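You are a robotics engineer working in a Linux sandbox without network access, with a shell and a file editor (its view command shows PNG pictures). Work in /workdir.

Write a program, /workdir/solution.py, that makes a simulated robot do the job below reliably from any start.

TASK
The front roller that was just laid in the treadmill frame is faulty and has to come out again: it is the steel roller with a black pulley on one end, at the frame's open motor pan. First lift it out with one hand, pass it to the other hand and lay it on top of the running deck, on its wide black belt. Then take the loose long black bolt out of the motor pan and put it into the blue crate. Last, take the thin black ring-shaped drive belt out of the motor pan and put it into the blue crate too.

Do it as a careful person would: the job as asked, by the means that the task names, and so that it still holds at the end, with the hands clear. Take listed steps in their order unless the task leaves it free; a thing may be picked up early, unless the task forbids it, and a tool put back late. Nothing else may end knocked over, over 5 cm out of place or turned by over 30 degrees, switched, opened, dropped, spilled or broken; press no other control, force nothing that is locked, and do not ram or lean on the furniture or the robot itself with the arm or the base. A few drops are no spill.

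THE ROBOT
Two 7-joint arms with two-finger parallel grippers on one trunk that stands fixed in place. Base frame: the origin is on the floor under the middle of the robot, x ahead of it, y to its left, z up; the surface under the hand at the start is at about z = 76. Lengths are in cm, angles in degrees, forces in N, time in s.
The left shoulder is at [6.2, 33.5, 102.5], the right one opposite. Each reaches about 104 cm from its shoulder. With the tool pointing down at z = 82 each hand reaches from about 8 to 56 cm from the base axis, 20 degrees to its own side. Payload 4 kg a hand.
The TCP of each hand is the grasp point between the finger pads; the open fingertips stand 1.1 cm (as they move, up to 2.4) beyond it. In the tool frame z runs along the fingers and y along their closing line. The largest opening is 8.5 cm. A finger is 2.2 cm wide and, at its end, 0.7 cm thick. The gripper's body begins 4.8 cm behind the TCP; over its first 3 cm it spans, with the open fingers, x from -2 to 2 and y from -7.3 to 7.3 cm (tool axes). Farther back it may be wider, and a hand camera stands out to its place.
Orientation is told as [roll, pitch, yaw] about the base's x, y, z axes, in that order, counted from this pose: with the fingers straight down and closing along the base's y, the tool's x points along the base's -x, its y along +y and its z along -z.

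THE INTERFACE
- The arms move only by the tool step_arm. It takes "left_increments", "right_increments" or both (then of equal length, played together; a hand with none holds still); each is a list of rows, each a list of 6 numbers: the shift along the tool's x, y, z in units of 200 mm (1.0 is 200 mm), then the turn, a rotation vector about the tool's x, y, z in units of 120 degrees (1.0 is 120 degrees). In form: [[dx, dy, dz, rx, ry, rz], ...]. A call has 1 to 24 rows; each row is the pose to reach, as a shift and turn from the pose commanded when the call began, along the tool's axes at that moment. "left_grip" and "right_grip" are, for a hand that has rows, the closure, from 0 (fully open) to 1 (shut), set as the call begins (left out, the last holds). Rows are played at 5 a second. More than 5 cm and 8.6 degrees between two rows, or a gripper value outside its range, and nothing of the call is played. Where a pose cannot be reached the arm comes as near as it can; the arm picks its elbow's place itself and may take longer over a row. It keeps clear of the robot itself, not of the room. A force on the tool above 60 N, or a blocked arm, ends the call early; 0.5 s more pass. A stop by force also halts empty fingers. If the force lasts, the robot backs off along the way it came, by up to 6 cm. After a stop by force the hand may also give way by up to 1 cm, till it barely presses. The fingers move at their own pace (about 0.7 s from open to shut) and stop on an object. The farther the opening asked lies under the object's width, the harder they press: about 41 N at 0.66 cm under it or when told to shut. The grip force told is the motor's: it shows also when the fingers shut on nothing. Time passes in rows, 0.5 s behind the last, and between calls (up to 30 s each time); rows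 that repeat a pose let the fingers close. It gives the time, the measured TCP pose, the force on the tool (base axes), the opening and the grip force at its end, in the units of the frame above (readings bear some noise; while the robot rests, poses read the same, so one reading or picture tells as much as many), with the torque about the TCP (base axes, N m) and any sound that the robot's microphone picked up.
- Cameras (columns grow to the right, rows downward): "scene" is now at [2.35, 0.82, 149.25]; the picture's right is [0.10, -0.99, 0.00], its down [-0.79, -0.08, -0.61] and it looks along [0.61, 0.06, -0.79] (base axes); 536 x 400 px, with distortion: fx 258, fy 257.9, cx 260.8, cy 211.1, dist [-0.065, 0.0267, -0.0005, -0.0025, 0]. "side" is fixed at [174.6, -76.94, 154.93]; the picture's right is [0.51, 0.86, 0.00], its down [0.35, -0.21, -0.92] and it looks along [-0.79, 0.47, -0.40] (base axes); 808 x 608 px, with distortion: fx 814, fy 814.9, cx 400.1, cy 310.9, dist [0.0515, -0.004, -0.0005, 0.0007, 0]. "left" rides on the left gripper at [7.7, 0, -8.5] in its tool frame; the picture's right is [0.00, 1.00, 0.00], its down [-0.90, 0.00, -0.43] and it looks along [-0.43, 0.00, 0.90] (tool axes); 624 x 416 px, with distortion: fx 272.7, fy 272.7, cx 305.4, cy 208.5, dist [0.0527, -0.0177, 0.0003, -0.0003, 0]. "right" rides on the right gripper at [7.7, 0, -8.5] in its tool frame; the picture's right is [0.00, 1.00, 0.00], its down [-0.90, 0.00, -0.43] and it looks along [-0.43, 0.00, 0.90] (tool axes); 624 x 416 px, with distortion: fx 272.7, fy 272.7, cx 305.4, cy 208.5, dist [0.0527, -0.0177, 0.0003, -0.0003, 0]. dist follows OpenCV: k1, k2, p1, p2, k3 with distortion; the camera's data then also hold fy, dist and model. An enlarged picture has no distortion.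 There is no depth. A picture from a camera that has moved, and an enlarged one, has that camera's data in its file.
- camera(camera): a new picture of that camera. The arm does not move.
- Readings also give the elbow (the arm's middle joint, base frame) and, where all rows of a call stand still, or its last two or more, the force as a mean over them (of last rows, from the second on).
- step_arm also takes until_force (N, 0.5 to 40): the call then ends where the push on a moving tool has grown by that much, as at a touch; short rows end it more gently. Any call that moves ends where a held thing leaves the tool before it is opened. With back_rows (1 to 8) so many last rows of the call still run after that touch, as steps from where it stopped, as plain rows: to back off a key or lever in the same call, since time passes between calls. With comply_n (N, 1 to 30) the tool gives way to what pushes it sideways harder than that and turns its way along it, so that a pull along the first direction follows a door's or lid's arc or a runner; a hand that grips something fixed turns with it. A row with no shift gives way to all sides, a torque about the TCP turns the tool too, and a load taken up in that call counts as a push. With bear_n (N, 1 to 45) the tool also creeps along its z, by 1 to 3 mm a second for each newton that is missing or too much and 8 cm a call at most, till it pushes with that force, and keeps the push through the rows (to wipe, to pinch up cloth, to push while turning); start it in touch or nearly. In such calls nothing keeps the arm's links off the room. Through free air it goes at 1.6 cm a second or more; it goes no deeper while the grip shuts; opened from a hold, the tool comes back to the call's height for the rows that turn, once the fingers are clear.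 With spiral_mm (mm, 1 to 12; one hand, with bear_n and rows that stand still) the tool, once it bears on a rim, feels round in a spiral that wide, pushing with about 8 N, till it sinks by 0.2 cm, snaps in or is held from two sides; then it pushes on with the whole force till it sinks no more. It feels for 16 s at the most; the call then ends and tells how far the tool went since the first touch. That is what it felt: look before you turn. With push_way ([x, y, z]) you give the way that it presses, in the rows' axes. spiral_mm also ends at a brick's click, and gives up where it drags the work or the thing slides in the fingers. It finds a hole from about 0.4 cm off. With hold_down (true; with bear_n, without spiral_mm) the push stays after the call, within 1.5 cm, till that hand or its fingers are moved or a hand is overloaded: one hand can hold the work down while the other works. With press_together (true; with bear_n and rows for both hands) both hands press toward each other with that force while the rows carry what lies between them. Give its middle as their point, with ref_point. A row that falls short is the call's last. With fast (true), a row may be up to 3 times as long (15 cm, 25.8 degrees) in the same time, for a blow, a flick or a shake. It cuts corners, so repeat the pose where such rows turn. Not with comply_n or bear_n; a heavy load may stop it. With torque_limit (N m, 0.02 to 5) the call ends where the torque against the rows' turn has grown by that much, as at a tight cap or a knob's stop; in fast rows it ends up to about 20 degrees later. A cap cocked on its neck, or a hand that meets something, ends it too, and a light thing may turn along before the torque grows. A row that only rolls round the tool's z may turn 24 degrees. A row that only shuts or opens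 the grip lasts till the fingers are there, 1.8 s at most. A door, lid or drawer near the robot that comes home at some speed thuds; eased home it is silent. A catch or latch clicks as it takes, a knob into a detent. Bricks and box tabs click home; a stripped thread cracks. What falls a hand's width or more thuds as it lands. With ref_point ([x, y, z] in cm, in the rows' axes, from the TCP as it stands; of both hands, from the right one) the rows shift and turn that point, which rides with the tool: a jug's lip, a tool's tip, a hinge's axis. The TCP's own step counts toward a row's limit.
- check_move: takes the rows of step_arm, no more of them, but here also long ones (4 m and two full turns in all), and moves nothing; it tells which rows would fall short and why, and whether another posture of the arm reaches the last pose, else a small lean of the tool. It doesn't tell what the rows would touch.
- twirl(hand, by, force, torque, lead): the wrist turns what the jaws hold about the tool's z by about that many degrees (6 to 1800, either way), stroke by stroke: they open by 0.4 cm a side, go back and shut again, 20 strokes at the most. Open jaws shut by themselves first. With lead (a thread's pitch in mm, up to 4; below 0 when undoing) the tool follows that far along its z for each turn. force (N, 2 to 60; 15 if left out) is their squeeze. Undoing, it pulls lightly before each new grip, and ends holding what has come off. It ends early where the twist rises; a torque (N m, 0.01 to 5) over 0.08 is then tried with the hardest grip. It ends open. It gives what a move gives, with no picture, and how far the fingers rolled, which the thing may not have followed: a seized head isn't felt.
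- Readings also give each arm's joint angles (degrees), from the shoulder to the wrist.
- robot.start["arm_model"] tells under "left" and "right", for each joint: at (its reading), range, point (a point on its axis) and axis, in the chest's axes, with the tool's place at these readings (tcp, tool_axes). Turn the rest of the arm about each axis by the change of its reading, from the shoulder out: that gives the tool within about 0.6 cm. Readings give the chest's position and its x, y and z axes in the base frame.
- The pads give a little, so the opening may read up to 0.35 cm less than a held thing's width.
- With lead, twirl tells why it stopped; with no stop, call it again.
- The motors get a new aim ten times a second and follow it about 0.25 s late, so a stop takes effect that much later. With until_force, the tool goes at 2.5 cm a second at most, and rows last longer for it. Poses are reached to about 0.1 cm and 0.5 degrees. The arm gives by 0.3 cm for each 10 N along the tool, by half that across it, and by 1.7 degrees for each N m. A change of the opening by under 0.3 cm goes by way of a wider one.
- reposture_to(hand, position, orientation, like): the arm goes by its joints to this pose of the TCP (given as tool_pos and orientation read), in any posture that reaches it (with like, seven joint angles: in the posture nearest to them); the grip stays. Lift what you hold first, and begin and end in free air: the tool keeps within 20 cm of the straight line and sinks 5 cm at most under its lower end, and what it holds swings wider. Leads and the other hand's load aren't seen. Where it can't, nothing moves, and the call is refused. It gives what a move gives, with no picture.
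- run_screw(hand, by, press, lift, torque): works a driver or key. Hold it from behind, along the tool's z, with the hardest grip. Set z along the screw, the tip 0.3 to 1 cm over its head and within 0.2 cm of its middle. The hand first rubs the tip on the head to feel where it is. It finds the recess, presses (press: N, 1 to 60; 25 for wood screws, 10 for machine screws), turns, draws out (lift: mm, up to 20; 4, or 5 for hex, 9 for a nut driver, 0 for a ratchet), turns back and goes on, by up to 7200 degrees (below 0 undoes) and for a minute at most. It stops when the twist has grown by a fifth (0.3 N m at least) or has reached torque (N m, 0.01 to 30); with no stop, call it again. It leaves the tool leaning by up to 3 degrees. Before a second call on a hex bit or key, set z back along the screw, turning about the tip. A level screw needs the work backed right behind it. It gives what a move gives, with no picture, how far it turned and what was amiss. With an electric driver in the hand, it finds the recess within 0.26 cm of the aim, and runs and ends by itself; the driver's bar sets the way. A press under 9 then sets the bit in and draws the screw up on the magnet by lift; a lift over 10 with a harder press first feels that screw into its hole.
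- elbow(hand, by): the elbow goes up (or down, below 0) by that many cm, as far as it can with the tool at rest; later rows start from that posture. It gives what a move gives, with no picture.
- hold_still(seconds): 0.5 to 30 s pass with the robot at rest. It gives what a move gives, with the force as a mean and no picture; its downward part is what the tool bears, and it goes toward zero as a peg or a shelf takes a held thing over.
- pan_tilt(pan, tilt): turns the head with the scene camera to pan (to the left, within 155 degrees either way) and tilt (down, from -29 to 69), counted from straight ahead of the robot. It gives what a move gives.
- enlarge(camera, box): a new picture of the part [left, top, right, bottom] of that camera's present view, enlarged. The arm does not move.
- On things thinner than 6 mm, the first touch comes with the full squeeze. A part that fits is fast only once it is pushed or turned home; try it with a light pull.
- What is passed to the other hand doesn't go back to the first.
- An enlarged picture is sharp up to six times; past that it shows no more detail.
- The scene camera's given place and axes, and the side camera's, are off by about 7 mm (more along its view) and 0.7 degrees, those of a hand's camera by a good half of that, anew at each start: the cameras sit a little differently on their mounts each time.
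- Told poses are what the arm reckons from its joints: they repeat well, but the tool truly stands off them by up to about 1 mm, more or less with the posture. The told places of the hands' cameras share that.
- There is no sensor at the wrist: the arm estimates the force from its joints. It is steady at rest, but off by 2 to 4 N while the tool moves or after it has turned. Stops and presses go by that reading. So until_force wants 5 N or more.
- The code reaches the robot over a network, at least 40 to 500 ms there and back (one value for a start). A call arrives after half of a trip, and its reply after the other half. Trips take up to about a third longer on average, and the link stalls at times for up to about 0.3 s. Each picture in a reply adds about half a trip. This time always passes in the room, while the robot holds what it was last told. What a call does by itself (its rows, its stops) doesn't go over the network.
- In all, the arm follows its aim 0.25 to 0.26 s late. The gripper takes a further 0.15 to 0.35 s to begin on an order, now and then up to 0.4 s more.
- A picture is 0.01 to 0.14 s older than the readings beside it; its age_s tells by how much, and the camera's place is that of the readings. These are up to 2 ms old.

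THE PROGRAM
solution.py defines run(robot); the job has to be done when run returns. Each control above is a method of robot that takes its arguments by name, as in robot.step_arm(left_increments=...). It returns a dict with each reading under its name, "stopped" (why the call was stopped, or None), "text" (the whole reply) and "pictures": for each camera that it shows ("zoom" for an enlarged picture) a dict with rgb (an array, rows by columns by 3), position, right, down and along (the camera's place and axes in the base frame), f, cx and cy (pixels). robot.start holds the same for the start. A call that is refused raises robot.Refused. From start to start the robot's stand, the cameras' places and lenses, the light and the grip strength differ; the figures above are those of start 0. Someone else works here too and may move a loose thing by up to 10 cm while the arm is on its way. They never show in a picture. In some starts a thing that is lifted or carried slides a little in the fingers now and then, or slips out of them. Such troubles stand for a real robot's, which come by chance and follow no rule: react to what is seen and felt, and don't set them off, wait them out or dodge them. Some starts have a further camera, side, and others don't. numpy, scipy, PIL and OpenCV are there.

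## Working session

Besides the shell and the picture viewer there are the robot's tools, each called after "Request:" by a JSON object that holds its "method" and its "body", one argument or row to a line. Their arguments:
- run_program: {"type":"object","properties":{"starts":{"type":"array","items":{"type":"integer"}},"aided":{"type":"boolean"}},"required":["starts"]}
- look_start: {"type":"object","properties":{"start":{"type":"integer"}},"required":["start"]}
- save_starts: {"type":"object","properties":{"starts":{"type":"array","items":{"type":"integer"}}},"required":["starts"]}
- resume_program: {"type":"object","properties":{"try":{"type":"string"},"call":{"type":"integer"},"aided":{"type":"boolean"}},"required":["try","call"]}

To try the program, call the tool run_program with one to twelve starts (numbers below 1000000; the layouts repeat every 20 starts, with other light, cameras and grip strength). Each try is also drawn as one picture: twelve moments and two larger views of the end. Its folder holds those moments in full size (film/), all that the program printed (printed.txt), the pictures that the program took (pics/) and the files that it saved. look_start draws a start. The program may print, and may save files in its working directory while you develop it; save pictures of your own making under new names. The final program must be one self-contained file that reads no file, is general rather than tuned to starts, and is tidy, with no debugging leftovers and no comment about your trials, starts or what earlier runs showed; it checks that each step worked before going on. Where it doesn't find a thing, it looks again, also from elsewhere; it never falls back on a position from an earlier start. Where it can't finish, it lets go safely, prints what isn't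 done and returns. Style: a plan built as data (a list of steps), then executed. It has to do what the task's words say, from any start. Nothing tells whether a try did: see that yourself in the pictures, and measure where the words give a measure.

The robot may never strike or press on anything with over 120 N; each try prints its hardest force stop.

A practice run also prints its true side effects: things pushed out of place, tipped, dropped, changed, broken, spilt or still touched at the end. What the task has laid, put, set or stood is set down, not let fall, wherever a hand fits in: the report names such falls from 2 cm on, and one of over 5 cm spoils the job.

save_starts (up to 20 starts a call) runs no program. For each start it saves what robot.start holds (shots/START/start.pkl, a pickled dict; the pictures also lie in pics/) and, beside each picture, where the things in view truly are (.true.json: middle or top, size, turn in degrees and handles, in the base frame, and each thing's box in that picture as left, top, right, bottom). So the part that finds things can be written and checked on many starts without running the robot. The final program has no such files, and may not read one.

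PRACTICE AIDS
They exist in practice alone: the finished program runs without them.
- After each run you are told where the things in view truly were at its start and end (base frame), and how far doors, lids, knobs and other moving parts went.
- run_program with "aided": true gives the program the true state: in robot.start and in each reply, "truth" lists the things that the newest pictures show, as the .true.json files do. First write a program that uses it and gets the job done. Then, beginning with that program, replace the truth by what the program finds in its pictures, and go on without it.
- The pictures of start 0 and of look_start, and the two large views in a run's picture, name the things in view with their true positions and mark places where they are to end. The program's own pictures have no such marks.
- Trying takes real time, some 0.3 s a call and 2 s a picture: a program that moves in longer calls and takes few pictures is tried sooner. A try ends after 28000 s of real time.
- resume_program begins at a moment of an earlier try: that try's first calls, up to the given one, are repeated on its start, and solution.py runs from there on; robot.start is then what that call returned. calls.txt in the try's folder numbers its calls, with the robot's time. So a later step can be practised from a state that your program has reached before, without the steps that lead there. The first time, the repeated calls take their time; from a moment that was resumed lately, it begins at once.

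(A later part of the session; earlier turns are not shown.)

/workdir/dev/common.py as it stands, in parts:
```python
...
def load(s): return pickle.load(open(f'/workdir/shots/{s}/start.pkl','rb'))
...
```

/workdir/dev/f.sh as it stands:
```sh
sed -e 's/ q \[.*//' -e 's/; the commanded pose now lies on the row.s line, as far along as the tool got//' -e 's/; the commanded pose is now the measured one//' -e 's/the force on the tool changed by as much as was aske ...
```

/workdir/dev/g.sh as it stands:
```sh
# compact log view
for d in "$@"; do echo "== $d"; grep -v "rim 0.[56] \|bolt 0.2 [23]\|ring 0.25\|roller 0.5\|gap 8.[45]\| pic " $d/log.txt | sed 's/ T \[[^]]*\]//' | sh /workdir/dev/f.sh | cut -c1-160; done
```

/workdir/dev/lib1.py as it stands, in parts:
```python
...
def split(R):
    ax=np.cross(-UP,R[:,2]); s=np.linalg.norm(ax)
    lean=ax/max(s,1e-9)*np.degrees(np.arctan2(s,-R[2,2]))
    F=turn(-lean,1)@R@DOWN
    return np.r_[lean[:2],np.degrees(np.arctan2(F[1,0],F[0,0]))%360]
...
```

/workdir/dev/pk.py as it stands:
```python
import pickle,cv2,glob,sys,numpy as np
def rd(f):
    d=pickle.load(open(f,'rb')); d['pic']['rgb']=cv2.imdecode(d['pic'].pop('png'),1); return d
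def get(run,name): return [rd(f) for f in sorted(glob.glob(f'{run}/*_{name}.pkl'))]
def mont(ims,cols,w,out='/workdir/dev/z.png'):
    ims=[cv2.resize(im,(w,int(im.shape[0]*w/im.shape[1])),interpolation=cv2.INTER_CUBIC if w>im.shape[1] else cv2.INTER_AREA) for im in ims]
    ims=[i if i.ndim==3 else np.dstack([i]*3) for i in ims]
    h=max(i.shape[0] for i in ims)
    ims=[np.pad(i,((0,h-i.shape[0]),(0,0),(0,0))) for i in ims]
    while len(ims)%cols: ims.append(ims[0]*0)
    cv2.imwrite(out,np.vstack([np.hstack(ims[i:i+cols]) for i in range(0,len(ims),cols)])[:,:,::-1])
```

```bash
cd /workdir && for s in 1 0 2 10; do sh dev/g.sh runs/021_start$s | sed -n '/FAULT/,/find the crate for the drive/p' | grep -v "fit bolt 0.12\|fit rim 0.3\|STEP\|Could" | cut -c1-130 | awk 'NR>6' | grep -v "104\.\|gap [34]\.\|gap 2.0\|gap 1.9" | head -26; echo; done
```

```text
      TRUE roller bolt [53.8, -43.4, 90.7] -3.0 90 [89.9, 91.6]
  #120 226.4 r [53.59, -44.61, 97.77] [0.0, 0.0, -92.5] F [-0.2, -0.2, -1.8] gap 2.56 0.1
    fit bolt 0.2 1 [ 53.63 -43.5   90.72] [-0.  -0.9 88.5] d [-0.04  0.01 -0.  ] 0.9
  #122 230.7 r [53.53, -44.48, 92.9] [-0.1, 0.0, -93.1] F [-0.6, 0.5, 1.3] gap 2.56 0.0
  #123 232.1 r [53.55, -44.48, 92.93] [0.0, 0.0, -93.1] F [1.8, 0.2, 1.7] gap 0.5 37.3
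  #124 233.9 r [53.55, -44.52, 94.41] [0.0, 0.0, -93.1] F [-0.1, 0.1, -1.4] gap 0.5 37.8
  #125 234.7 r [53.52, -44.53, 95.52] [-0.1, 0.0, -93.1] F [-0.2, 0.4, -1.8] gap 0.5 37.3
  #126 236.6 r [46.73, -57.96, 95.58] [0.0, -0.1, -99.7] F [-0.5, 0.6, -0.4] gap 0.5 36.9
      TRUE roller bolt [46.9, -56.8, 93.4] -8.0 91 [92.5, 94.3]
    fit rim 0.4 1 [ 54.64 -51.91  85.62] [0.  0.  0.3] d [-0.07 -0.09  0.  ] 0.32
  #128 243.6 r [46.78, -57.72, 80.64] [-0.1, -0.1, -100.1] F [0.2, 0.3, 0.3] gap 0.5 37.0
  #129 246.0 r [46.82, -57.82, 78.85] [0.0, 0.1, -100.0] F [-1.2, -0.1, 0.7] gap 0.5 37.1
  #130 246.8 r [46.82, -57.82, 79.19] [0.0, 0.1, -100.0] F [0.1, -0.2, -1.8] gap 0.5 37.3
  #131 248.2 r [46.82, -57.82, 79.18] [0.0, 0.1, -100.0] F [-0.6, -0.5, -1.0] gap 2.48 0.1
  #132 251.4 r [46.73, -57.78, 97.69] [0.1, 0.1, -100.0] F [-1.2, -0.8, -1.0] gap 2.48 0.0
      TRUE roller bolt [46.6, -56.7, 76.9] -174.0 86 [75.9, 77.8]

      TRUE roller bolt [47.1, -30.3, 87.4] 171.0 86 [86.5, 88.2]
  #97 210.2 r [47.12, -30.55, 96.88] [0.1, -0.1, 162.1] F [1.5, 0.7, 0.4] gap 2.56 0.1
    fit bolt 0.2 1 [ 47.03 -30.45  86.99] [ -0.   -1.2 161.9] d [ 0.16 -0.09 -0.  ] 0.95
  #99 216.1 r [47.08, -30.55, 89.27] [0.0, 0.1, 161.8] F [-0.6, -1.7, 4.9] gap 2.56 0.0
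  #100 217.5 r [47.07, -30.55, 89.28] [0.0, 0.1, 161.8] F [0.4, -0.7, -0.1] gap 2.56 0.0
  #101 219.0 r [47.09, -30.55, 89.35] [0.0, 0.0, 161.8] F [-0.7, 0.0, 0.5] gap 0.56 38.1
  #102 220.9 r [47.06, -30.56, 90.77] [0.0, 0.1, 161.8] F [1.3, 2.0, -1.3] gap 0.51 38.0
  #103 222.4 r [47.04, -30.58, 95.89] [0.0, 0.2, 161.8] F [1.6, 0.3, -0.6] gap 0.51 38.2
  #104 225.2 r [42.45, -50.49, 95.76] [0.1, -0.2, 169.8] F [1.1, 1.2, -0.5] gap 0.51 38.1
      TRUE roller bolt [42.4, -50.5, 93.8] -119.0 87 [92.9, 94.7]
    fit rim 0.4 1 [ 50.03 -46.92  85.66] [0.  0.  0.2] d [0.43 0.14 0.  ] 0.22
  #106 232.6 r [42.67, -50.5, 80.69] [0.0, 0.2, 169.9] F [0.1, 1.2, 2.0] gap 0.51 38.4
  #107 235.2 r [42.57, -50.55, 78.83] [0.0, 0.2, 169.8] F [-0.7, -1.2, -1.8] gap 0.51 37.8
  #108 236.1 r [42.56, -50.47, 79.06] [0.0, 0.2, 169.9] F [-0.6, -1.0, -1.8] gap 0.51 38.2
  #109 237.4 r [42.58, -50.48, 79.08] [0.0, 0.3, 169.9] F [-0.4, -0.9, -1.6] gap 2.48 0.1
  #110 240.7 r [42.68, -50.48, 97.93] [0.0, 0.3, 169.9] F [0.8, -0.4, -2.5] gap 2.48 0.0
      TRUE roller bolt [42.6, -50.5, 76.9] -112.0 87 [75.9, 77.8]

      TRUE roller bolt [46.3, -35.6, 87.4] -121.0 86 [86.4, 88.4]
  #99 229.1 r [46.08, -35.43, 96.94] [-0.1, -0.2, 140.2] F [1.8, 0.7, 1.2] gap 2.56 0.1
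    fit bolt 0.2 1 [ 46.35 -35.74  87.12] [  0.1  -4.4 140.7] d [ 0.03  0.1  -0.  ] 0.93
  #101 235.2 r [46.05, -35.4, 89.27] [0.2, 0.3, 139.6] F [-3.3, -0.4, 3.4] gap 2.56 0.0
  #102 236.6 r [46.03, -35.4, 89.27] [0.1, 0.1, 139.7] F [1.4, 0.4, 1.1] gap 2.56 0.1
  #103 238.0 r [46.05, -35.39, 89.33] [0.1, 0.1, 139.7] F [-0.1, -1.2, 1.7] gap 0.53 25.7
  #104 240.0 r [45.98, -35.36, 90.73] [0.1, 0.2, 139.7] F [1.9, 1.1, -1.0] gap 0.53 25.2
  #105 241.6 r [46.04, -35.39, 95.91] [0.1, 0.2, 139.7] F [0.6, -0.1, -0.1] gap 0.53 25.3
  #106 244.3 r [40.96, -55.69, 95.87] [0.1, -0.1, 150.0] F [1.4, 2.2, -0.7] gap 0.53 25.2
      TRUE roller bolt [41.2, -55.8, 93.9] -111.0 87 [92.9, 94.9]
    fit rim 0.4 1 [ 49.86 -51.9   85.57] [0.  0.  1.4] d [-0.18  0.26  0.  ] 0.21
  #108 252.1 r [41.06, -55.57, 80.66] [0.2, 0.0, 150.0] F [0.1, -1.0, -2.2] gap 0.53 25.5
  #109 254.6 r [41.06, -55.57, 78.82] [0.2, -0.1, 150.0] F [-0.4, -2.5, 1.1] gap 0.53 26.1
  #110 255.6 r [41.06, -55.59, 79.14] [-0.1, -0.2, 150.0] F [-1.0, -2.0, 0.7] gap 0.53 25.5
  #111 257.2 r [41.04, -55.59, 79.1] [-0.3, -0.3, 150.0] F [-0.5, -1.5, 1.2] gap 2.48 0.1
  #112 260.6 r [41.01, -55.48, 97.97] [-0.3, 0.0, 150.0] F [-0.2, -0.6, -1.2] gap 2.48 0.1
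      TRUE roller bolt [41.3, -55.7, 76.9] -108.0 86 [75.9, 77.8]

      TRUE roller bolt [51.9, -21.8, 87.9] 171.0 75 [86.4, 89.5]
  #99 214.2 r [51.87, -21.14, 96.96] [-0.1, -0.1, -93.3] F [0.1, 0.2, 0.0] gap 2.61 0.2
    fit bolt 0.2 1 [ 51.86 -21.75  87.77] [ -0.5 -15.2 -92.6] d [-0.05 -0.05  0.  ] 0.9
  #101 220.2 r [51.95, -21.16, 89.24] [-0.1, -0.1, -93.9] F [-1.7, 0.2, 2.4] gap 2.61 0.0
  #102 221.8 r [51.93, -21.17, 89.24] [-0.2, -0.1, -93.9] F [-0.8, -0.3, 1.0] gap 2.61 0.1
  #103 223.1 r [51.94, -21.16, 89.27] [-0.1, -0.1, -93.9] F [0.2, -0.4, 1.7] gap 0.52 37.1
  #104 225.0 r [51.96, -21.16, 90.74] [-0.1, -0.1, -93.9] F [0.0, -0.3, -0.1] gap 0.52 37.0
  #105 226.6 r [51.98, -21.18, 95.78] [-0.1, -0.1, -93.9] F [0.8, -1.0, -1.7] gap 0.52 36.7
  #106 229.2 r [46.95, -42.87, 95.74] [0.2, -0.2, -99.8] F [1.9, 0.4, -0.5] gap 0.52 36.2
      TRUE roller bolt [46.9, -43.5, 94.4] 165.0 75 [92.8, 95.9]
    fit rim 0.4 1 [ 54.9  -36.78  85.6 ] [ 0.   0.  -0.8] d [-0.13  0.14  0.  ] 0.32
  #108 236.8 r [46.99, -42.72, 80.63] [0.0, 0.3, -100.1] F [-1.4, -1.0, 0.1] gap 0.52 36.9
  #109 239.4 r [46.99, -42.82, 78.78] [0.0, 0.3, -100.3] F [0.4, 0.9, 0.3] gap 0.52 36.7
  #110 240.3 r [46.96, -42.85, 79.1] [0.0, 0.3, -100.3] F [-0.1, 0.8, -1.3] gap 0.52 37.4
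  #111 241.7 r [46.98, -42.84, 79.09] [0.0, 0.3, -100.3] F [0.0, 0.7, -1.2] gap 2.49 0.2
  #112 245.0 r [47.06, -42.78, 97.95] [0.1, 0.3, -100.2] F [0.2, -0.9, 0.2] gap 2.49 0.0
      TRUE roller bolt [46.9, -43.2, 76.9] 165.0 86 [75.8, 77.9]
```

```bash
cd /workdir && grep -h "Could not" runs/01[3456]_*/printed.txt | sort | uniq -c; python3 -m pyflakes dev/main.py 2>&1 | head; python3 - <<'EOF'
import re,ast
s=open('/workdir/dev/main.py').read()
t=ast.parse(s)
names=[n.name for n in ast.walk(t) if isinstance(n,(ast.FunctionDef,ast.ClassDef))]+[n.id for n in ast.walk(t) if isinstance(n,ast.Name) and isinstance(n.ctx,ast.Store)]
print('used once:',[n for n in set(names) if len(re.findall(r'\b'+n+r'\b',s))<2])
print('longest line',max(map(len,s.split('\n'))))
print([l for l in s.split('\n') if re.search(r'truth|open\(|pickle|trial|debug|start \d',l)])
EOF
cp dev/main.py solution.py; md5sum solution.py
```

```text
      1 Could not find the running belt: the running belt is not to be seen
      1 Could not lift the roller out with the right hand: the roller is no longer where it was seen
      1 Could not take the drive belt out of the motor pan: the drive belt does not come up with the fingers
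python3.13: No module named pyflakes
used once: ['run']
longest line 120
[]
18d2a4a2e6373acb2e978198f7ada5dc  solution.py
```

Request:
{"method": "run_program", "body": {
  "starts": [200,201,202,203,204,205,206,207,208,209]
}}

```text
start 200: the program ran to its end; ended at 255 s after 121 calls; force stops 0; side effects: none; picture: runs/022_start200/film.png
truly, at the start (base frame, cm): front roller middle [58.4, -22.7, 90.9], turned -92.0 degrees; running deck middle [68.3, 35.0, 91.2], turned -85.0 degrees; roller bolt middle [48.5, -30.1, 87.3], turned 0.0 degrees; blue parts crate middle [49.8, -47.2, 80.9], turned -90.0 degrees; drive belt middle [58.3, -31.0, 88.5], turned -90.0 degrees; motor pan screw middle [40.6, -24.8, 88.0], turned -90.0 degrees; motor pan screw middle [40.4, -19.5, 88.0], turned -90.0 degrees; loose motor cable middle [47.7, -19.4, 87.7]; near transport wheel middle [33.3, -20.5, 85.3], turned to 0.0 degrees (shut 0.0, open 360.0); red mains switch middle [50.9, -39.9, 88.7], turned to -12.0 degrees (shut -12.0, open 12.0); treadmill base frame middle [57.2, 23.5, 87.9], turned -90.0 degrees; treadmill plug middle [44.0, 2.9, 79.4], turned -145.0 degrees; mains cord middle [28.5, -22.3, 80.5]; blue cordless driver direction switch middle [26.0, 0.1, 82.6], slid to 0.4 (shut -0.4, open 0.4); blue cordless driver middle [23.9, 0.3, 83.0], turned -87.0 degrees; blue cordless driver bit middle [29.4, -6.3, 80.8], turned to -0.0 degrees (shut 0.0, open 360.0)
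truly, at the end (base frame, cm): front roller middle [68.6, 30.8, 95.2], turned 4.0 degrees; running deck middle [68.3, 35.0, 91.2], turned -85.0 degrees; roller bolt middle [42.0, -53.0, 76.9], turned 12.0 degrees; blue parts crate middle [49.8, -47.2, 80.9], turned -90.0 degrees; drive belt middle [54.0, -52.8, 76.8], turned -72.0 degrees; running belt middle [65.0, 35.1, 91.1], its own corners [[44.1, 83.4, 91.6], [56.1, -15.3, 89.4], [87.9, -12.9, 89.4], [76.1, 87.5, 91.8]], 100% lying open; red mains switch middle [50.9, -39.9, 88.7], turned to -12.0 degrees (shut -12.0, open 12.0); treadmill base frame middle [57.2, 23.5, 87.9], turned -90.0 degrees; loose motor cable middle [47.7, -19.4, 87.7]; motor pan screw middle [40.6, -24.8, 88.0], turned -90.0 degrees; motor pan screw middle [40.4, -19.5, 88.0], turned -90.0 degrees; motor pan screw middle [74.4, -24.8, 88.0], turned -90.0 degrees; motor pan screw middle [74.6, -19.5, 88.0], turned -90.0 degrees
truly, parts that move: near transport wheel turns from 0 (shut) to 360 (open) degrees: 0 at the start, 0 to 0 on the way, -0 at the end; red mains switch turns from -12 (shut) to 12 (open) degrees: -12 at the start, -12 to -12 on the way, -12 at the end; blue cordless driver direction switch slides from -4 (shut) to 4 (open) mm: 4 at the start, 4 to 4 on the way, 4 at the end; blue cordless driver bit turns from 0 (shut) to 360 (open) degrees: -0 at the start, -0 to -0 on the way, -0 at the end; far transport wheel turns from 0 (shut) to 360 (open) degrees: 0 at the start, 0 to 0 on the way, -0 at the end; green cordless driver bit turns from 0 (shut) to 360 (open) degrees: -0 at the start, -0 to -0 on the way, -0 at the end; green cordless driver direction switch slides from -4 (shut) to 4 (open) mm: 4 at the start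, 4 to 4 on the way, 4 at the end
Done: the roller lies on the running belt; the bolt and the drive belt are in the crate.

start 201: the program ran to its end; ended at 260 s after 120 calls; force stops 0; side effects: none; picture: runs/022_start201/film.png
truly, at the start (base frame, cm): front roller middle [63.4, -27.7, 90.9], turned -92.0 degrees; running deck middle [73.3, 30.0, 91.2], turned -85.0 degrees; roller bolt middle [53.5, -35.1, 87.3], turned 0.0 degrees; blue parts crate middle [54.8, -52.2, 80.9], turned -90.0 degrees; drive belt middle [63.3, -36.0, 88.5], turned -90.0 degrees; treadmill base frame middle [62.2, 18.5, 87.9], turned -90.0 degrees; red mains switch middle [55.9, -44.9, 88.7], turned to -12.0 degrees (shut -12.0, open 12.0); motor pan screw middle [45.6, -29.8, 88.0], turned -90.0 degrees; treadmill plug middle [49.0, -2.1, 79.4], turned -145.0 degrees; black hex key middle [53.2, -1.2, 76.2], turned 28.0 degrees; motor pan screw middle [45.4, -24.5, 88.0], turned -90.0 degrees; loose motor cable middle [52.7, -24.4, 87.7]; black hex key middle [53.3, 7.6, 76.2], turned -96.0 degrees; black hex key middle [49.7, 4.9, 76.2], turned -112.0 degrees; black hex key middle [54.3, 10.6, 76.2], turned 82.0 degrees; black hex key middle [44.2, 7.7, 76.2], turned 90.0 degrees
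truly, at the end (base frame, cm): front roller middle [70.6, 25.6, 95.2], turned 8.0 degrees; running deck middle [73.3, 30.0, 91.2], turned -85.0 degrees; roller bolt middle [47.1, -58.0, 76.9], turned 1.0 degrees; blue parts crate middle [54.8, -52.2, 80.9], turned -90.0 degrees; drive belt middle [59.1, -58.0, 76.8], turned -72.0 degrees; motor pan screw middle [45.6, -29.8, 88.0], turned -90.0 degrees; loose motor cable middle [52.7, -24.4, 87.7]; motor pan screw middle [45.4, -24.5, 88.0], turned -90.0 degrees; running belt middle [70.0, 30.1, 91.1], its own corners [[49.1, 78.4, 91.6], [61.1, -20.3, 89.5], [92.9, -17.9, 89.5], [81.1, 82.5, 91.8]], 100% lying open; red mains switch middle [55.9, -44.9, 88.7], turned to -12.0 degrees (shut -12.0, open 12.0); treadmill base frame middle [62.2, 18.5, 87.9], turned -90.0 degrees; near transport wheel middle [38.3, -25.5, 85.3], turned to -0.0 degrees (shut 0.0, open 360.0)
truly, parts that move: red mains switch turns from -12 (shut) to 12 (open) degrees: -12 at the start, -12 to -12 on the way, -12 at the end; near transport wheel turns from 0 (shut) to 360 (open) degrees: 0 at the start, 0 to 0 on the way, -0 at the end; far transport wheel turns from 0 (shut) to 360 (open) degrees: 0 at the start, 0 to 0 on the way, -0 at the end; blue cordless driver bit turns from 0 (shut) to 360 (open) degrees: -0 at the start, -0 to -0 on the way, -0 at the end; green cordless driver direction switch slides from -4 (shut) to 4 (open) mm: 4 at the start, 4 to 4 on the way, 4 at the end
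Done: the roller lies on the running belt; the bolt and the drive belt are in the crate.

start 202: the program ran to its end; ended at 322 s after 119 calls; force stops 0; side effects: none; picture: runs/022_start202/film.png
truly, at the start (base frame, cm): front roller middle [58.4, -27.7, 90.9], turned -92.0 degrees; running deck middle [68.3, 30.0, 91.2], turned -85.0 degrees; roller bolt middle [48.5, -35.1, 87.3], turned 0.0 degrees; blue parts crate middle [49.8, -52.2, 80.9], turned -90.0 degrees; drive belt middle [58.3, -36.0, 88.5], turned -90.0 degrees; motor pan screw middle [40.6, -29.8, 88.0], turned -90.0 degrees; blue cordless driver direction switch middle [26.0, -4.9, 82.6], slid to 0.4 (shut -0.4, open 0.4); motor pan screw middle [40.4, -24.5, 88.0], turned -90.0 degrees; blue cordless driver middle [23.9, -4.7, 83.0], turned -87.0 degrees; blue cordless driver trigger middle [24.5, -6.5, 82.8], slid to -0.0 (shut 0.0, open 0.7); blue cordless driver bit middle [29.4, -11.3, 80.8], turned to -0.0 degrees (shut 0.0, open 360.0); battery pack middle [16.8, -4.1, 85.8], turned -87.0 degrees; loose motor cable middle [47.7, -24.4, 87.7]; treadmill plug middle [44.0, -2.1, 79.4], turned -145.0 degrees; treadmill base frame middle [57.2, 18.5, 87.9], turned -90.0 degrees; near transport wheel middle [33.3, -25.5, 85.3], turned to 0.0 degrees (shut 0.0, open 360.0)
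truly, at the end (base frame, cm): front roller middle [69.2, 26.3, 95.3], turned 3.0 degrees; running deck middle [68.3, 30.0, 91.2], turned -85.0 degrees; roller bolt middle [42.0, -57.9, 76.9], turned 2.0 degrees; blue parts crate middle [49.8, -52.2, 80.9], turned -90.0 degrees; drive belt middle [52.9, -58.0, 76.8], turned -72.0 degrees; running belt middle [65.0, 30.2, 91.1], its own corners [[44.1, 78.4, 91.6], [56.1, -20.3, 89.8], [87.9, -17.8, 89.8], [76.1, 82.5, 91.8]], 100% lying open; loose motor cable middle [47.7, -24.4, 87.7]; motor pan screw middle [40.6, -29.8, 88.0], turned -90.0 degrees; motor pan screw middle [40.4, -24.5, 88.0], turned -90.0 degrees; treadmill base frame middle [57.2, 18.5, 87.9], turned -90.0 degrees; motor pan screw middle [74.4, -29.8, 88.0], turned -90.0 degrees; motor pan screw middle [74.6, -24.5, 88.0], turned -90.0 degrees
truly, parts that move: blue cordless driver direction switch slides from -4 (shut) to 4 (open) mm: 4 at the start, 4 to 4 on the way, 4 at the end; blue cordless driver trigger slides from 0 (shut) to 7 (open) mm: -0 at the start, -0 to -0 on the way, -0 at the end; blue cordless driver bit turns from 0 (shut) to 360 (open) degrees: -0 at the start, -0 to -0 on the way, -0 at the end; near transport wheel turns from 0 (shut) to 360 (open) degrees: 0 at the start, 0 to 0 on the way, -0 at the end; far transport wheel turns from 0 (shut) to 360 (open) degrees: 0 at the start, 0 to 0 on the way, -0 at the end; red mains switch turns from -12 (shut) to 12 (open) degrees: -12 at the start, -12 to -12 on the way, -12 at the end; green cordless driver bit turns from 0 (shut) to 360 (open) degrees: -0 at the start, -0 to -0 on the way, -0 at the end; green cordless driver direction switch slides from -4 (shut) to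 4 (open) mm: 4 at the start, 4 to 4 on the way, 4 at the end
Done: the roller lies on the running belt; the bolt and the drive belt are in the crate.

start 203: the program ran to its end; ended at 277 s after 119 calls; force stops 0; side effects: none; picture: runs/022_start203/film.png
truly, at the start (base frame, cm): front roller middle [58.4, -22.7, 90.9], turned -92.0 degrees; running deck middle [68.3, 35.0, 91.2], turned -85.0 degrees; roller bolt middle [48.5, -30.1, 87.3], turned 0.0 degrees; blue parts crate middle [49.8, -47.2, 80.9], turned -90.0 degrees; drive belt middle [58.3, -31.0, 88.5], turned -90.0 degrees; treadmill base frame middle [57.2, 23.5, 87.9], turned -90.0 degrees; red mains switch middle [50.9, -39.9, 88.7], turned to -12.0 degrees (shut -12.0, open 12.0); motor pan screw middle [40.6, -24.8, 88.0], turned -90.0 degrees; treadmill plug middle [44.0, 2.9, 79.4], turned -145.0 degrees; loose motor cable middle [47.7, -19.4, 87.7]; black hex key middle [48.2, 3.8, 76.2], turned 28.0 degrees; motor pan screw middle [40.4, -19.5, 88.0], turned -90.0 degrees; black hex key middle [48.3, 12.6, 76.2], turned -96.0 degrees; black hex key middle [44.7, 9.9, 76.2], turned -112.0 degrees; black hex key middle [49.3, 15.6, 76.2], turned 82.0 degrees; near transport wheel middle [33.3, -20.5, 85.3], turned to 0.0 degrees (shut 0.0, open 360.0)
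truly, at the end (base frame, cm): front roller middle [67.7, 30.8, 95.2], turned 2.0 degrees; running deck middle [68.3, 35.0, 91.2], turned -85.0 degrees; roller bolt middle [41.9, -53.1, 76.9], turned 2.0 degrees; blue parts crate middle [49.8, -47.2, 80.9], turned -90.0 degrees; drive belt middle [60.8, -53.1, 76.8], turned -77.0 degrees; running belt middle [65.0, 35.2, 91.1], its own corners [[44.1, 83.4, 91.6], [56.1, -15.3, 89.7], [87.9, -12.8, 89.7], [76.1, 87.5, 91.8]], 100% lying open; red mains switch middle [50.9, -39.9, 88.7], turned to -12.0 degrees (shut -12.0, open 12.0); treadmill base frame middle [57.2, 23.5, 87.9], turned -90.0 degrees; loose motor cable middle [47.7, -19.4, 87.7]; motor pan screw middle [40.6, -24.8, 88.0], turned -90.0 degrees; motor pan screw middle [40.4, -19.5, 88.0], turned -90.0 degrees; motor pan screw middle [74.4, -24.8, 88.0], turned -90.0 degrees; motor pan screw middle [74.6, -19.5, 88.0], turned -90.0 degrees
truly, parts that move: red mains switch turns from -12 (shut) to 12 (open) degrees: -12 at the start, -12 to -12 on the way, -12 at the end; near transport wheel turns from 0 (shut) to 360 (open) degrees: 0 at the start, 0 to 0 on the way, -0 at the end; far transport wheel turns from 0 (shut) to 360 (open) degrees: 0 at the start, 0 to 0 on the way, -0 at the end; green cordless driver bit turns from 0 (shut) to 360 (open) degrees: -0 at the start, -0 to -0 on the way, -0 at the end; blue cordless driver bit turns from 0 (shut) to 360 (open) degrees: -0 at the start, -0 to -0 on the way, -0 at the end; green cordless driver direction switch slides from -4 (shut) to 4 (open) mm: 4 at the start, 4 to 4 on the way, 4 at the end
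Done: the roller lies on the running belt; the bolt and the drive belt are in the crate.

start 204: the program ran to its end; ended at 291 s after 120 calls; force stops 0; side effects: none; picture: runs/022_start204/film.png
truly, at the start (base frame, cm): front roller middle [63.4, -27.7, 90.9], turned -92.0 degrees; running deck middle [73.3, 30.0, 91.2], turned -85.0 degrees; roller bolt middle [53.5, -35.1, 87.3], turned 0.0 degrees; blue parts crate middle [54.8, -52.2, 80.9], turned -90.0 degrees; drive belt middle [63.3, -36.0, 88.5], turned -90.0 degrees; treadmill base frame middle [62.2, 18.5, 87.9], turned -90.0 degrees; motor pan screw middle [45.6, -29.8, 88.0], turned -90.0 degrees; motor pan screw middle [45.4, -24.5, 88.0], turned -90.0 degrees; near transport wheel middle [38.3, -25.5, 85.3], turned to 0.0 degrees (shut 0.0, open 360.0); treadmill plug middle [49.0, -2.1, 79.4], turned -145.0 degrees; loose motor cable middle [52.7, -24.4, 87.7]; black hex key middle [53.3, 7.6, 76.2], turned -96.0 degrees; black hex key middle [49.7, 4.9, 76.2], turned -112.0 degrees; black hex key middle [53.2, -1.2, 76.2], turned 28.0 degrees; black hex key middle [54.3, 10.6, 76.2], turned 82.0 degrees; black hex key middle [50.2, 12.1, 76.2], turned 81.0 degrees
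truly, at the end (base frame, cm): front roller middle [70.3, 25.7, 95.2], turned 7.0 degrees; running deck middle [73.3, 30.0, 91.2], turned -85.0 degrees; roller bolt middle [47.1, -58.3, 76.9], turned 1.0 degrees; blue parts crate middle [54.8, -52.2, 80.9], turned -90.0 degrees; drive belt middle [59.2, -58.3, 76.8], turned -72.0 degrees; motor pan screw middle [45.6, -29.8, 88.0], turned -90.0 degrees; loose motor cable middle [52.7, -24.4, 87.7]; motor pan screw middle [45.4, -24.5, 88.0], turned -90.0 degrees; running belt middle [70.0, 30.1, 91.1], its own corners [[49.1, 78.4, 91.6], [61.1, -20.3, 89.5], [92.9, -17.9, 89.6], [81.1, 82.5, 91.8]], 100% lying open; red mains switch middle [55.9, -44.9, 88.7], turned to -12.0 degrees (shut -12.0, open 12.0); treadmill base frame middle [62.2, 18.5, 87.9], turned -90.0 degrees; near transport wheel middle [38.3, -25.5, 85.3], turned to -0.0 degrees (shut 0.0, open 360.0)
truly, parts that move: near transport wheel turns from 0 (shut) to 360 (open) degrees: 0 at the start, 0 to 0 on the way, -0 at the end; red mains switch turns from -12 (shut) to 12 (open) degrees: -12 at the start, -12 to -12 on the way, -12 at the end; blue cordless driver bit turns from 0 (shut) to 360 (open) degrees: -0 at the start, -0 to -0 on the way, -0 at the end; far transport wheel turns from 0 (shut) to 360 (open) degrees: 0 at the start, 0 to 0 on the way, -0 at the end; green cordless driver bit turns from 0 (shut) to 360 (open) degrees: -0 at the start, -0 to -0 on the way, -0 at the end
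Done: the roller lies on the running belt; the bolt and the drive belt are in the crate.

start 205: the program ran to its end; ended at 260 s after 119 calls; force stops 0; side effects: none; picture: runs/022_start205/film.png
truly, at the start (base frame, cm): front roller middle [58.4, -27.7, 90.9], turned -92.0 degrees; running deck middle [68.3, 30.0, 91.2], turned -85.0 degrees; roller bolt middle [48.5, -35.1, 87.3], turned 0.0 degrees; blue parts crate middle [49.8, -52.2, 80.9], turned -90.0 degrees; drive belt middle [58.3, -36.0, 88.5], turned -90.0 degrees; red mains switch middle [50.9, -44.9, 88.7], turned to -12.0 degrees (shut -12.0, open 12.0); motor pan screw middle [40.6, -29.8, 88.0], turned -90.0 degrees; motor pan screw middle [40.4, -24.5, 88.0], turned -90.0 degrees; loose motor cable middle [47.7, -24.4, 87.7]; treadmill base frame middle [57.2, 18.5, 87.9], turned -90.0 degrees; near transport wheel middle [33.3, -25.5, 85.3], turned to 0.0 degrees (shut 0.0, open 360.0); treadmill plug middle [44.0, -2.1, 79.4], turned -145.0 degrees; mains cord middle [28.5, -27.3, 80.5]; blue cordless driver direction switch middle [26.0, -4.9, 82.6], slid to 0.4 (shut -0.4, open 0.4); blue cordless driver middle [23.9, -4.7, 83.0], turned -87.0 degrees; blue cordless driver trigger middle [24.5, -6.5, 82.8], slid to -0.0 (shut 0.0, open 0.7)
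truly, at the end (base frame, cm): front roller middle [68.8, 24.9, 95.2], turned 2.0 degrees; running deck middle [68.3, 30.0, 91.2], turned -85.0 degrees; roller bolt middle [41.9, -58.3, 76.9], turned 0.0 degrees; blue parts crate middle [49.8, -52.2, 80.9], turned -90.0 degrees; drive belt middle [60.9, -58.2, 76.8], turned -72.0 degrees; running belt middle [65.0, 30.2, 91.1], its own corners [[44.1, 78.4, 91.6], [56.1, -20.3, 89.8], [87.9, -17.8, 89.8], [76.1, 82.5, 91.8]], 100% lying open; loose motor cable middle [47.7, -24.4, 87.7]; motor pan screw middle [40.6, -29.8, 88.0], turned -90.0 degrees; motor pan screw middle [40.4, -24.5, 88.0], turned -90.0 degrees; red mains switch middle [50.9, -44.9, 88.7], turned to -12.0 degrees (shut -12.0, open 12.0); treadmill base frame middle [57.2, 18.5, 87.9], turned -90.0 degrees; motor pan screw middle [74.4, -29.8, 88.0], turned -90.0 degrees; motor pan screw middle [74.6, -24.5, 88.0], turned -90.0 degrees
truly, parts that move: red mains switch turns from -12 (shut) to 12 (open) degrees: -12 at the start, -12 to -12 on the way, -12 at the end; near transport wheel turns from 0 (shut) to 360 (open) degrees: 0 at the start, 0 to 0 on the way, -0 at the end; blue cordless driver direction switch slides from -4 (shut) to 4 (open) mm: 4 at the start, 4 to 4 on the way, 4 at the end; blue cordless driver trigger slides from 0 (shut) to 7 (open) mm: -0 at the start, -0 to -0 on the way, -0 at the end; far transport wheel turns from 0 (shut) to 360 (open) degrees: 0 at the start, 0 to 0 on the way, -0 at the end; green cordless driver bit turns from 0 (shut) to 360 (open) degrees: -0 at the start, -0 to -0 on the way, -0 at the end; green cordless driver direction switch slides from -4 (shut) to 4 (open) mm: 4 at the start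, 4 to 4 on the way, 4 at the end; blue cordless driver bit turns from 0 (shut) to 360 (open) degrees: -0 at the start, -0 to -0 on the way, -0 at the end
Done: the roller lies on the running belt; the bolt and the drive belt are in the crate.

start 206: the program ran to its end; ended at 273 s after 120 calls; force stops 0; side effects: none; picture: runs/022_start206/film.png
truly, at the start (base frame, cm): front roller middle [58.4, -22.7, 90.9], turned -92.0 degrees; running deck middle [68.3, 35.0, 91.2], turned -85.0 degrees; roller bolt middle [48.5, -30.1, 87.3], turned 0.0 degrees; blue parts crate middle [49.8, -47.2, 80.9], turned -90.0 degrees; drive belt middle [58.3, -31.0, 88.5], turned -90.0 degrees; motor pan screw middle [40.6, -24.8, 88.0], turned -90.0 degrees; motor pan screw middle [40.4, -19.5, 88.0], turned -90.0 degrees; loose motor cable middle [47.7, -19.4, 87.7]; near transport wheel middle [33.3, -20.5, 85.3], turned to 0.0 degrees (shut 0.0, open 360.0); red mains switch middle [50.9, -39.9, 88.7], turned to -12.0 degrees (shut -12.0, open 12.0); mains cord middle [28.5, -22.3, 80.5]; blue cordless driver direction switch middle [26.0, 0.1, 82.6], slid to 0.4 (shut -0.4, open 0.4); treadmill base frame middle [57.2, 23.5, 87.9], turned -90.0 degrees; blue cordless driver middle [23.9, 0.3, 83.0], turned -87.0 degrees; blue cordless driver trigger middle [24.5, -1.5, 82.8], slid to -0.0 (shut 0.0, open 0.7); battery pack middle [16.8, 0.9, 85.8], turned -87.0 degrees
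truly, at the end (base frame, cm): front roller middle [68.8, 25.0, 95.2], turned 0.0 degrees; running deck middle [68.3, 35.0, 91.2], turned -85.0 degrees; roller bolt middle [41.9, -53.0, 76.9], turned 2.0 degrees; blue parts crate middle [49.8, -47.2, 80.9], turned -90.0 degrees; drive belt middle [52.8, -52.9, 76.8], turned -72.0 degrees; running belt middle [65.0, 35.1, 91.1], its own corners [[44.1, 83.4, 91.6], [56.1, -15.3, 89.4], [87.9, -12.9, 89.4], [76.1, 87.5, 91.8]], 100% lying open; red mains switch middle [50.9, -39.9, 88.7], turned to -12.0 degrees (shut -12.0, open 12.0); treadmill base frame middle [57.2, 23.5, 87.9], turned -90.0 degrees; loose motor cable middle [47.7, -19.4, 87.7]; motor pan screw middle [40.6, -24.8, 88.0], turned -90.0 degrees; motor pan screw middle [40.4, -19.5, 88.0], turned -90.0 degrees; motor pan screw middle [74.4, -24.8, 88.0], turned -90.0 degrees; motor pan screw middle [74.6, -19.5, 88.0], turned -90.0 degrees
truly, parts that move: near transport wheel turns from 0 (shut) to 360 (open) degrees: 0 at the start, 0 to 0 on the way, -0 at the end; red mains switch turns from -12 (shut) to 12 (open) degrees: -12 at the start, -12 to -12 on the way, -12 at the end; blue cordless driver direction switch slides from -4 (shut) to 4 (open) mm: 4 at the start, 4 to 4 on the way, 4 at the end; blue cordless driver trigger slides from 0 (shut) to 7 (open) mm: -0 at the start, -0 to -0 on the way, -0 at the end; blue cordless driver bit turns from 0 (shut) to 360 (open) degrees: -0 at the start, -0 to -0 on the way, -0 at the end; far transport wheel turns from 0 (shut) to 360 (open) degrees: 0 at the start, 0 to 0 on the way, -0 at the end; green cordless driver bit turns from 0 (shut) to 360 (open) degrees: -0 at the start, -0 to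 -0 on the way, -0 at the end; green cordless driver direction switch slides from -4 (shut) to 4 (open) mm: 4 at the start, 4 to 4 on the way, 4 at the end
Done: the roller lies on the running belt; the bolt and the drive belt are in the crate.

start 207: the program ran to its end; ended at 288 s after 119 calls; force stops 0; side effects: none; picture: runs/022_start207/film.png
truly, at the start (base frame, cm): front roller middle [63.4, -27.7, 90.9], turned -92.0 degrees; running deck middle [73.3, 30.0, 91.2], turned -85.0 degrees; roller bolt middle [53.5, -35.1, 87.3], turned 0.0 degrees; blue parts crate middle [54.8, -52.2, 80.9], turned -90.0 degrees; drive belt middle [63.3, -36.0, 88.5], turned -90.0 degrees; motor pan screw middle [45.6, -29.8, 88.0], turned -90.0 degrees; motor pan screw middle [45.4, -24.5, 88.0], turned -90.0 degrees; treadmill base frame middle [62.2, 18.5, 87.9], turned -90.0 degrees; near transport wheel middle [38.3, -25.5, 85.3], turned to 0.0 degrees (shut 0.0, open 360.0); loose motor cable middle [52.7, -24.4, 87.7]; treadmill plug middle [49.0, -2.1, 79.4], turned -145.0 degrees; blue cordless driver direction switch middle [31.0, -4.9, 82.6], slid to 0.4 (shut -0.4, open 0.4); square screw tub middle [31.1, 9.9, 82.0], turned -90.0 degrees; blue cordless driver middle [28.9, -4.7, 83.0], turned -87.0 degrees; mains cord middle [33.5, -27.3, 80.5]; blue cordless driver trigger middle [29.5, -6.5, 82.8], slid to -0.0 (shut 0.0, open 0.7)
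truly, at the end (base frame, cm): front roller middle [69.4, 26.0, 95.2], turned 6.0 degrees; running deck middle [73.3, 30.0, 91.2], turned -85.0 degrees; roller bolt middle [47.1, -58.2, 76.9], turned 1.0 degrees; blue parts crate middle [54.8, -52.2, 80.9], turned -90.0 degrees; drive belt middle [59.0, -58.0, 76.8], turned -78.0 degrees; motor pan screw middle [45.6, -29.8, 88.0], turned -90.0 degrees; loose motor cable middle [52.7, -24.4, 87.7]; motor pan screw middle [45.4, -24.5, 88.0], turned -90.0 degrees; running belt middle [70.0, 30.1, 91.1], its own corners [[49.1, 78.4, 91.6], [61.1, -20.3, 89.4], [92.9, -17.9, 89.3], [81.1, 82.5, 91.8]], 100% lying open; treadmill base frame middle [62.2, 18.5, 87.9], turned -90.0 degrees; near transport wheel middle [38.3, -25.5, 85.3], turned to 0.0 degrees (shut 0.0, open 360.0)
truly, parts that move: near transport wheel turns from 0 (shut) to 360 (open) degrees: 0 at the start, 0 to 0 on the way, 0 at the end; blue cordless driver direction switch slides from -4 (shut) to 4 (open) mm: 4 at the start, 4 to 4 on the way, 4 at the end; blue cordless driver trigger slides from 0 (shut) to 7 (open) mm: -0 at the start, -0 to -0 on the way, -0 at the end; blue cordless driver bit turns from 0 (shut) to 360 (open) degrees: -0 at the start, -0 to -0 on the way, -0 at the end; far transport wheel turns from 0 (shut) to 360 (open) degrees: 0 at the start, 0 to 0 on the way, 0 at the end; red mains switch turns from -12 (shut) to 12 (open) degrees: -12 at the start, -12 to -12 on the way, -12 at the end; green cordless driver bit turns from 0 (shut) to 360 (open) degrees: -0 at the start, -0 to -0 on the way, -0 at the end; green cordless driver direction switch slides from -4 (shut) to 4 (open) mm: 4 at the start, 4 to 4 on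 the way, 4 at the end
Done: the roller lies on the running belt; the bolt and the drive belt are in the crate.

start 208: the program ran to its end; ended at 270 s after 120 calls; force stops 0; side effects: none; picture: runs/022_start208/film.png
truly, at the start (base frame, cm): front roller middle [58.4, -27.7, 90.9], turned -92.0 degrees; running deck middle [68.3, 30.0, 91.2], turned -85.0 degrees; roller bolt middle [48.5, -35.1, 87.3], turned 0.0 degrees; blue parts crate middle [49.8, -52.2, 80.9], turned -90.0 degrees; drive belt middle [58.3, -36.0, 88.5], turned -90.0 degrees; red mains switch middle [50.9, -44.9, 88.7], turned to -12.0 degrees (shut -12.0, open 12.0); motor pan screw middle [40.6, -29.8, 88.0], turned -90.0 degrees; treadmill base frame middle [57.2, 18.5, 87.9], turned -90.0 degrees; motor pan screw middle [40.4, -24.5, 88.0], turned -90.0 degrees; loose motor cable middle [47.7, -24.4, 87.7]; near transport wheel middle [33.3, -25.5, 85.3], turned to 0.0 degrees (shut 0.0, open 360.0); treadmill plug middle [44.0, -2.1, 79.4], turned -145.0 degrees; blue cordless driver direction switch middle [26.0, -4.9, 82.6], slid to 0.4 (shut -0.4, open 0.4); blue cordless driver middle [23.9, -4.7, 83.0], turned -87.0 degrees; blue cordless driver trigger middle [24.5, -6.5, 82.8], slid to -0.0 (shut 0.0, open 0.7); blue cordless driver bit middle [29.4, -11.3, 80.8], turned to -0.0 degrees (shut 0.0, open 360.0)
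truly, at the end (base frame, cm): front roller middle [69.7, 26.0, 95.2], turned 5.0 degrees; running deck middle [68.3, 30.0, 91.2], turned -85.0 degrees; roller bolt middle [41.7, -57.9, 76.9], turned -5.0 degrees; blue parts crate middle [49.8, -52.2, 80.9], turned -90.0 degrees; drive belt middle [53.0, -58.0, 76.8], turned -72.0 degrees; running belt middle [65.0, 30.1, 91.1], its own corners [[44.1, 78.4, 91.6], [56.1, -20.3, 89.5], [87.9, -17.9, 89.5], [76.1, 82.5, 91.8]], 100% lying open; loose motor cable middle [47.7, -24.4, 87.7]; motor pan screw middle [40.6, -29.8, 88.0], turned -90.0 degrees; motor pan screw middle [40.4, -24.5, 88.0], turned -90.0 degrees; red mains switch middle [50.9, -44.9, 88.7], turned to -12.0 degrees (shut -12.0, open 12.0); treadmill base frame middle [57.2, 18.5, 87.9], turned -90.0 degrees; motor pan screw middle [74.4, -29.8, 88.0], turned -90.0 degrees; motor pan screw middle [74.6, -24.5, 88.0], turned -90.0 degrees
truly, parts that move: red mains switch turns from -12 (shut) to 12 (open) degrees: -12 at the start, -12 to -12 on the way, -12 at the end; near transport wheel turns from 0 (shut) to 360 (open) degrees: 0 at the start, 0 to 0 on the way, 0 at the end; blue cordless driver direction switch slides from -4 (shut) to 4 (open) mm: 4 at the start, 4 to 4 on the way, 4 at the end; blue cordless driver trigger slides from 0 (shut) to 7 (open) mm: -0 at the start, -0 to -0 on the way, -0 at the end; blue cordless driver bit turns from 0 (shut) to 360 (open) degrees: -0 at the start, -0 to -0 on the way, -0 at the end; far transport wheel turns from 0 (shut) to 360 (open) degrees: 0 at the start, 0 to 0 on the way, 0 at the end; green cordless driver bit turns from 0 (shut) to 360 (open) degrees: -0 at the start, -0 to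 -0 on the way, -0 at the end; green cordless driver direction switch slides from -4 (shut) to 4 (open) mm: 4 at the start, 4 to 4 on the way, 4 at the end
Done: the roller lies on the running belt; the bolt and the drive belt are in the crate.

start 209: the program ran to its end; ended at 298 s after 120 calls; force stops 0; side effects: none; picture: runs/022_start209/film.png
truly, at the start (base frame, cm): front roller middle [63.4, -27.7, 90.9], turned -92.0 degrees; running deck middle [73.3, 30.0, 91.2], turned -85.0 degrees; roller bolt middle [53.5, -35.0, 87.3], turned 0.0 degrees; blue parts crate middle [54.8, -52.2, 80.9], turned -90.0 degrees; drive belt middle [63.3, -36.0, 88.5], turned -90.0 degrees; red mains switch middle [55.9, -44.8, 88.7], turned to -12.0 degrees (shut -12.0, open 12.0); motor pan screw middle [45.6, -29.8, 88.0], turned -90.0 degrees; motor pan screw middle [45.4, -24.5, 88.0], turned -90.0 degrees; treadmill base frame middle [62.2, 18.5, 87.9], turned -90.0 degrees; loose motor cable middle [52.7, -24.3, 87.7]; blue cordless driver direction switch middle [31.0, -4.9, 82.6], slid to 0.4 (shut -0.4, open 0.4); treadmill plug middle [49.0, -2.1, 79.4], turned -145.0 degrees; blue cordless driver middle [28.9, -4.7, 83.0], turned -87.0 degrees; blue cordless driver trigger middle [29.5, -6.5, 82.8], slid to -0.0 (shut 0.0, open 0.7); blue cordless driver bit middle [34.4, -11.3, 80.8], turned to -0.0 degrees (shut 0.0, open 360.0); near transport wheel middle [38.3, -25.5, 85.3], turned to 0.0 degrees (shut 0.0, open 360.0)
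truly, at the end (base frame, cm): front roller middle [70.5, 25.1, 95.2], turned 8.0 degrees; running deck middle [73.3, 30.0, 91.2], turned -85.0 degrees; roller bolt middle [46.9, -58.2, 76.9], turned -1.0 degrees; blue parts crate middle [54.8, -52.2, 80.9], turned -90.0 degrees; drive belt middle [59.0, -58.6, 76.8], turned -72.0 degrees; motor pan screw middle [45.6, -29.8, 88.0], turned -90.0 degrees; loose motor cable middle [52.7, -24.3, 87.7]; motor pan screw middle [45.4, -24.5, 88.0], turned -90.0 degrees; running belt middle [70.0, 30.1, 91.1], its own corners [[49.1, 78.4, 91.6], [61.1, -20.3, 89.4], [92.9, -17.9, 89.4], [81.0, 82.5, 91.8]], 100% lying open; red mains switch middle [55.9, -44.8, 88.7], turned to -12.0 degrees (shut -12.0, open 12.0); treadmill base frame middle [62.2, 18.5, 87.9], turned -90.0 degrees; near transport wheel middle [38.3, -25.5, 85.3], turned to -0.0 degrees (shut 0.0, open 360.0)
truly, parts that move: red mains switch turns from -12 (shut) to 12 (open) degrees: -12 at the start, -12 to -12 on the way, -12 at the end; blue cordless driver direction switch slides from -4 (shut) to 4 (open) mm: 4 at the start, 4 to 4 on the way, 4 at the end; blue cordless driver trigger slides from 0 (shut) to 7 (open) mm: -0 at the start, -0 to -0 on the way, -0 at the end; blue cordless driver bit turns from 0 (shut) to 360 (open) degrees: -0 at the start, -0 to -0 on the way, -0 at the end; near transport wheel turns from 0 (shut) to 360 (open) degrees: 0 at the start, 0 to 0 on the way, -0 at the end; far transport wheel turns from 0 (shut) to 360 (open) degrees: 0 at the start, 0 to 0 on the way, -0 at the end; green cordless driver bit turns from 0 (shut) to 360 (open) degrees: -0 at the start, -0 to -0 on the way, -0 at the end; green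 cordless driver direction switch slides from -4 (shut) to 4 (open) mm: 4 at the start, 4 to 4 on the way, 4 at the end
Done: the roller lies on the running belt; the bolt and the drive belt are in the crate.
```

View /workdir/runs/022_start206/film.png

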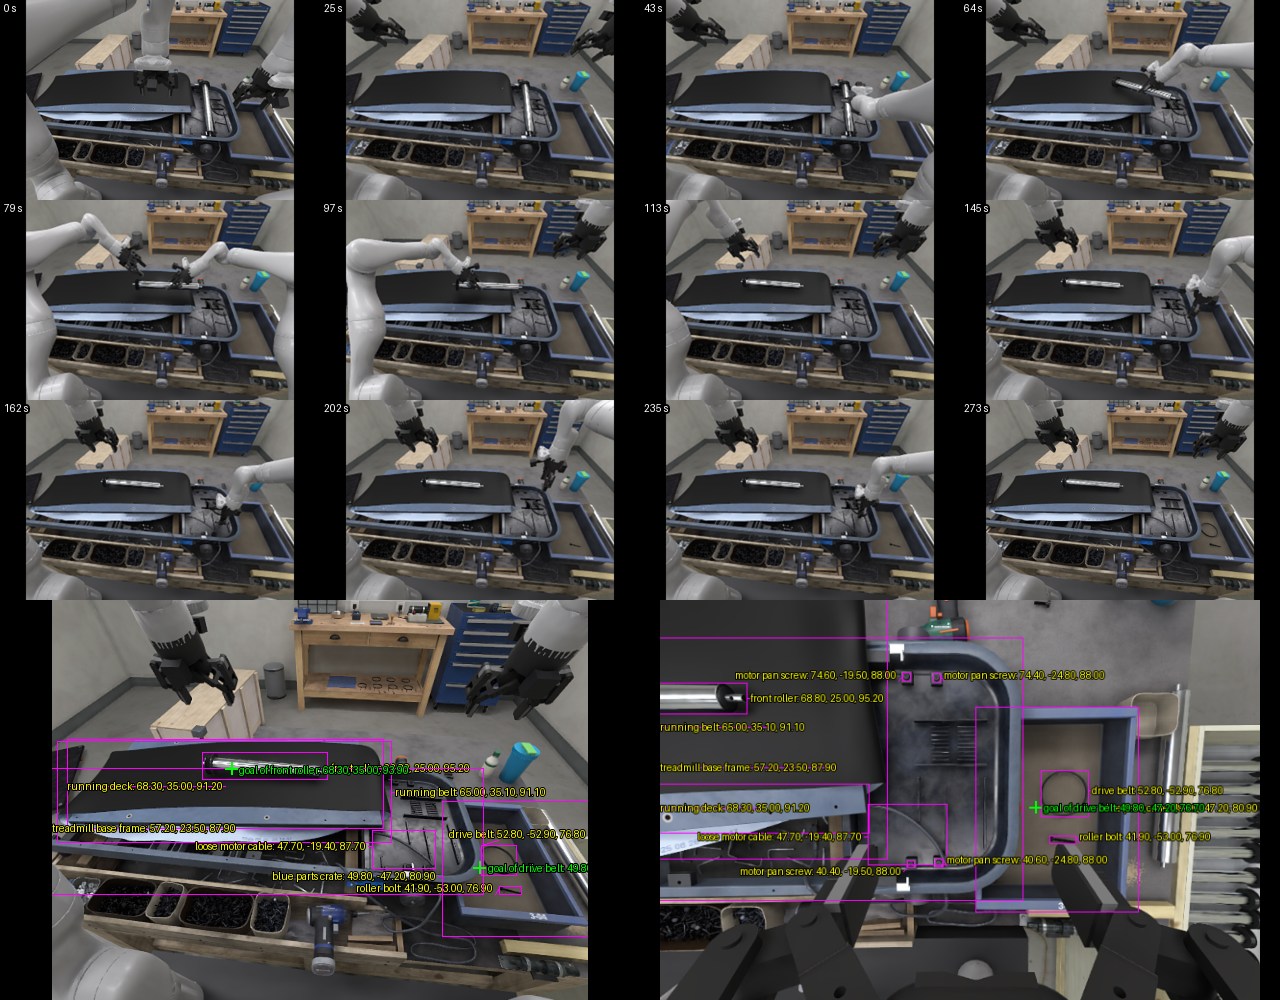

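```bash
cd /workdir && ls runs/022_start206 runs/022_start206/film; ls runs/022_start206/pics | head -40 | tr '\n' ' '
```

```text
runs/022_start206:
calls.txt
film
film.png
pics
printed.txt
solution.py

runs/022_start206/film:
00_0s.png
01_25s.png
02_43s.png
03_64s.png
04_79s.png
05_97s.png
06_113s.png
07_145s.png
08_162s.png
09_202s.png
10_235s.png
11_273s.png
000_left.json 000_left.png 000_right.json 000_right.png 000_scene.json 000_scene.png 000_side.json 000_side.png 004_left.json 004_left.png 008_right.json 008_right.png 010_right.json 010_right.png 012_right.json 012_right.png 015_left.json 015_left.png 018_right.json 018_right.png 020_right.json 020_right.png 022_right.json 022_right.png 026_right.json 026_right.png 039_left.json 039_left.png 041_left.json 041_left.png 061_left.json 061_left.png 063_left.json 063_left.png 065_left.json 065_left.png 069_right.json 069_right.png 071_right.json 071_right.png 
```

```bash
cd /workdir/dev && python3 - <<'EOF'
from pk import *
import json
ims=[]
for r in ('200','206'):
    fs=sorted(glob.glob(f'../runs/022_start{r}/pics/*_left.png'))
    for f in (fs[3],fs[4]):
        ims.append(cv2.imread(f)[:,:,::-1]); print(f,np.round(json.load(open(f[:-3]+'json'))['position'],1))
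    fl=sorted(glob.glob(f'../runs/022_start{r}/film/*.png')); ims.append(cv2.imread(fl[5])[:,:,::-1]); print(fl[5])
mont(ims,3,500)
EOF
```

```text
../runs/022_start200/pics/039_left.png [ 48.1  16.6 131. ]
../runs/022_start200/pics/041_left.png [ 66.1  18.1 131. ]
../runs/022_start200/film/05_91s.png
../runs/022_start206/pics/039_left.png [ 49.4  19.  130.9]
../runs/022_start206/pics/041_left.png [ 67.3  19.4 130.9]
../runs/022_start206/film/05_97s.png
```

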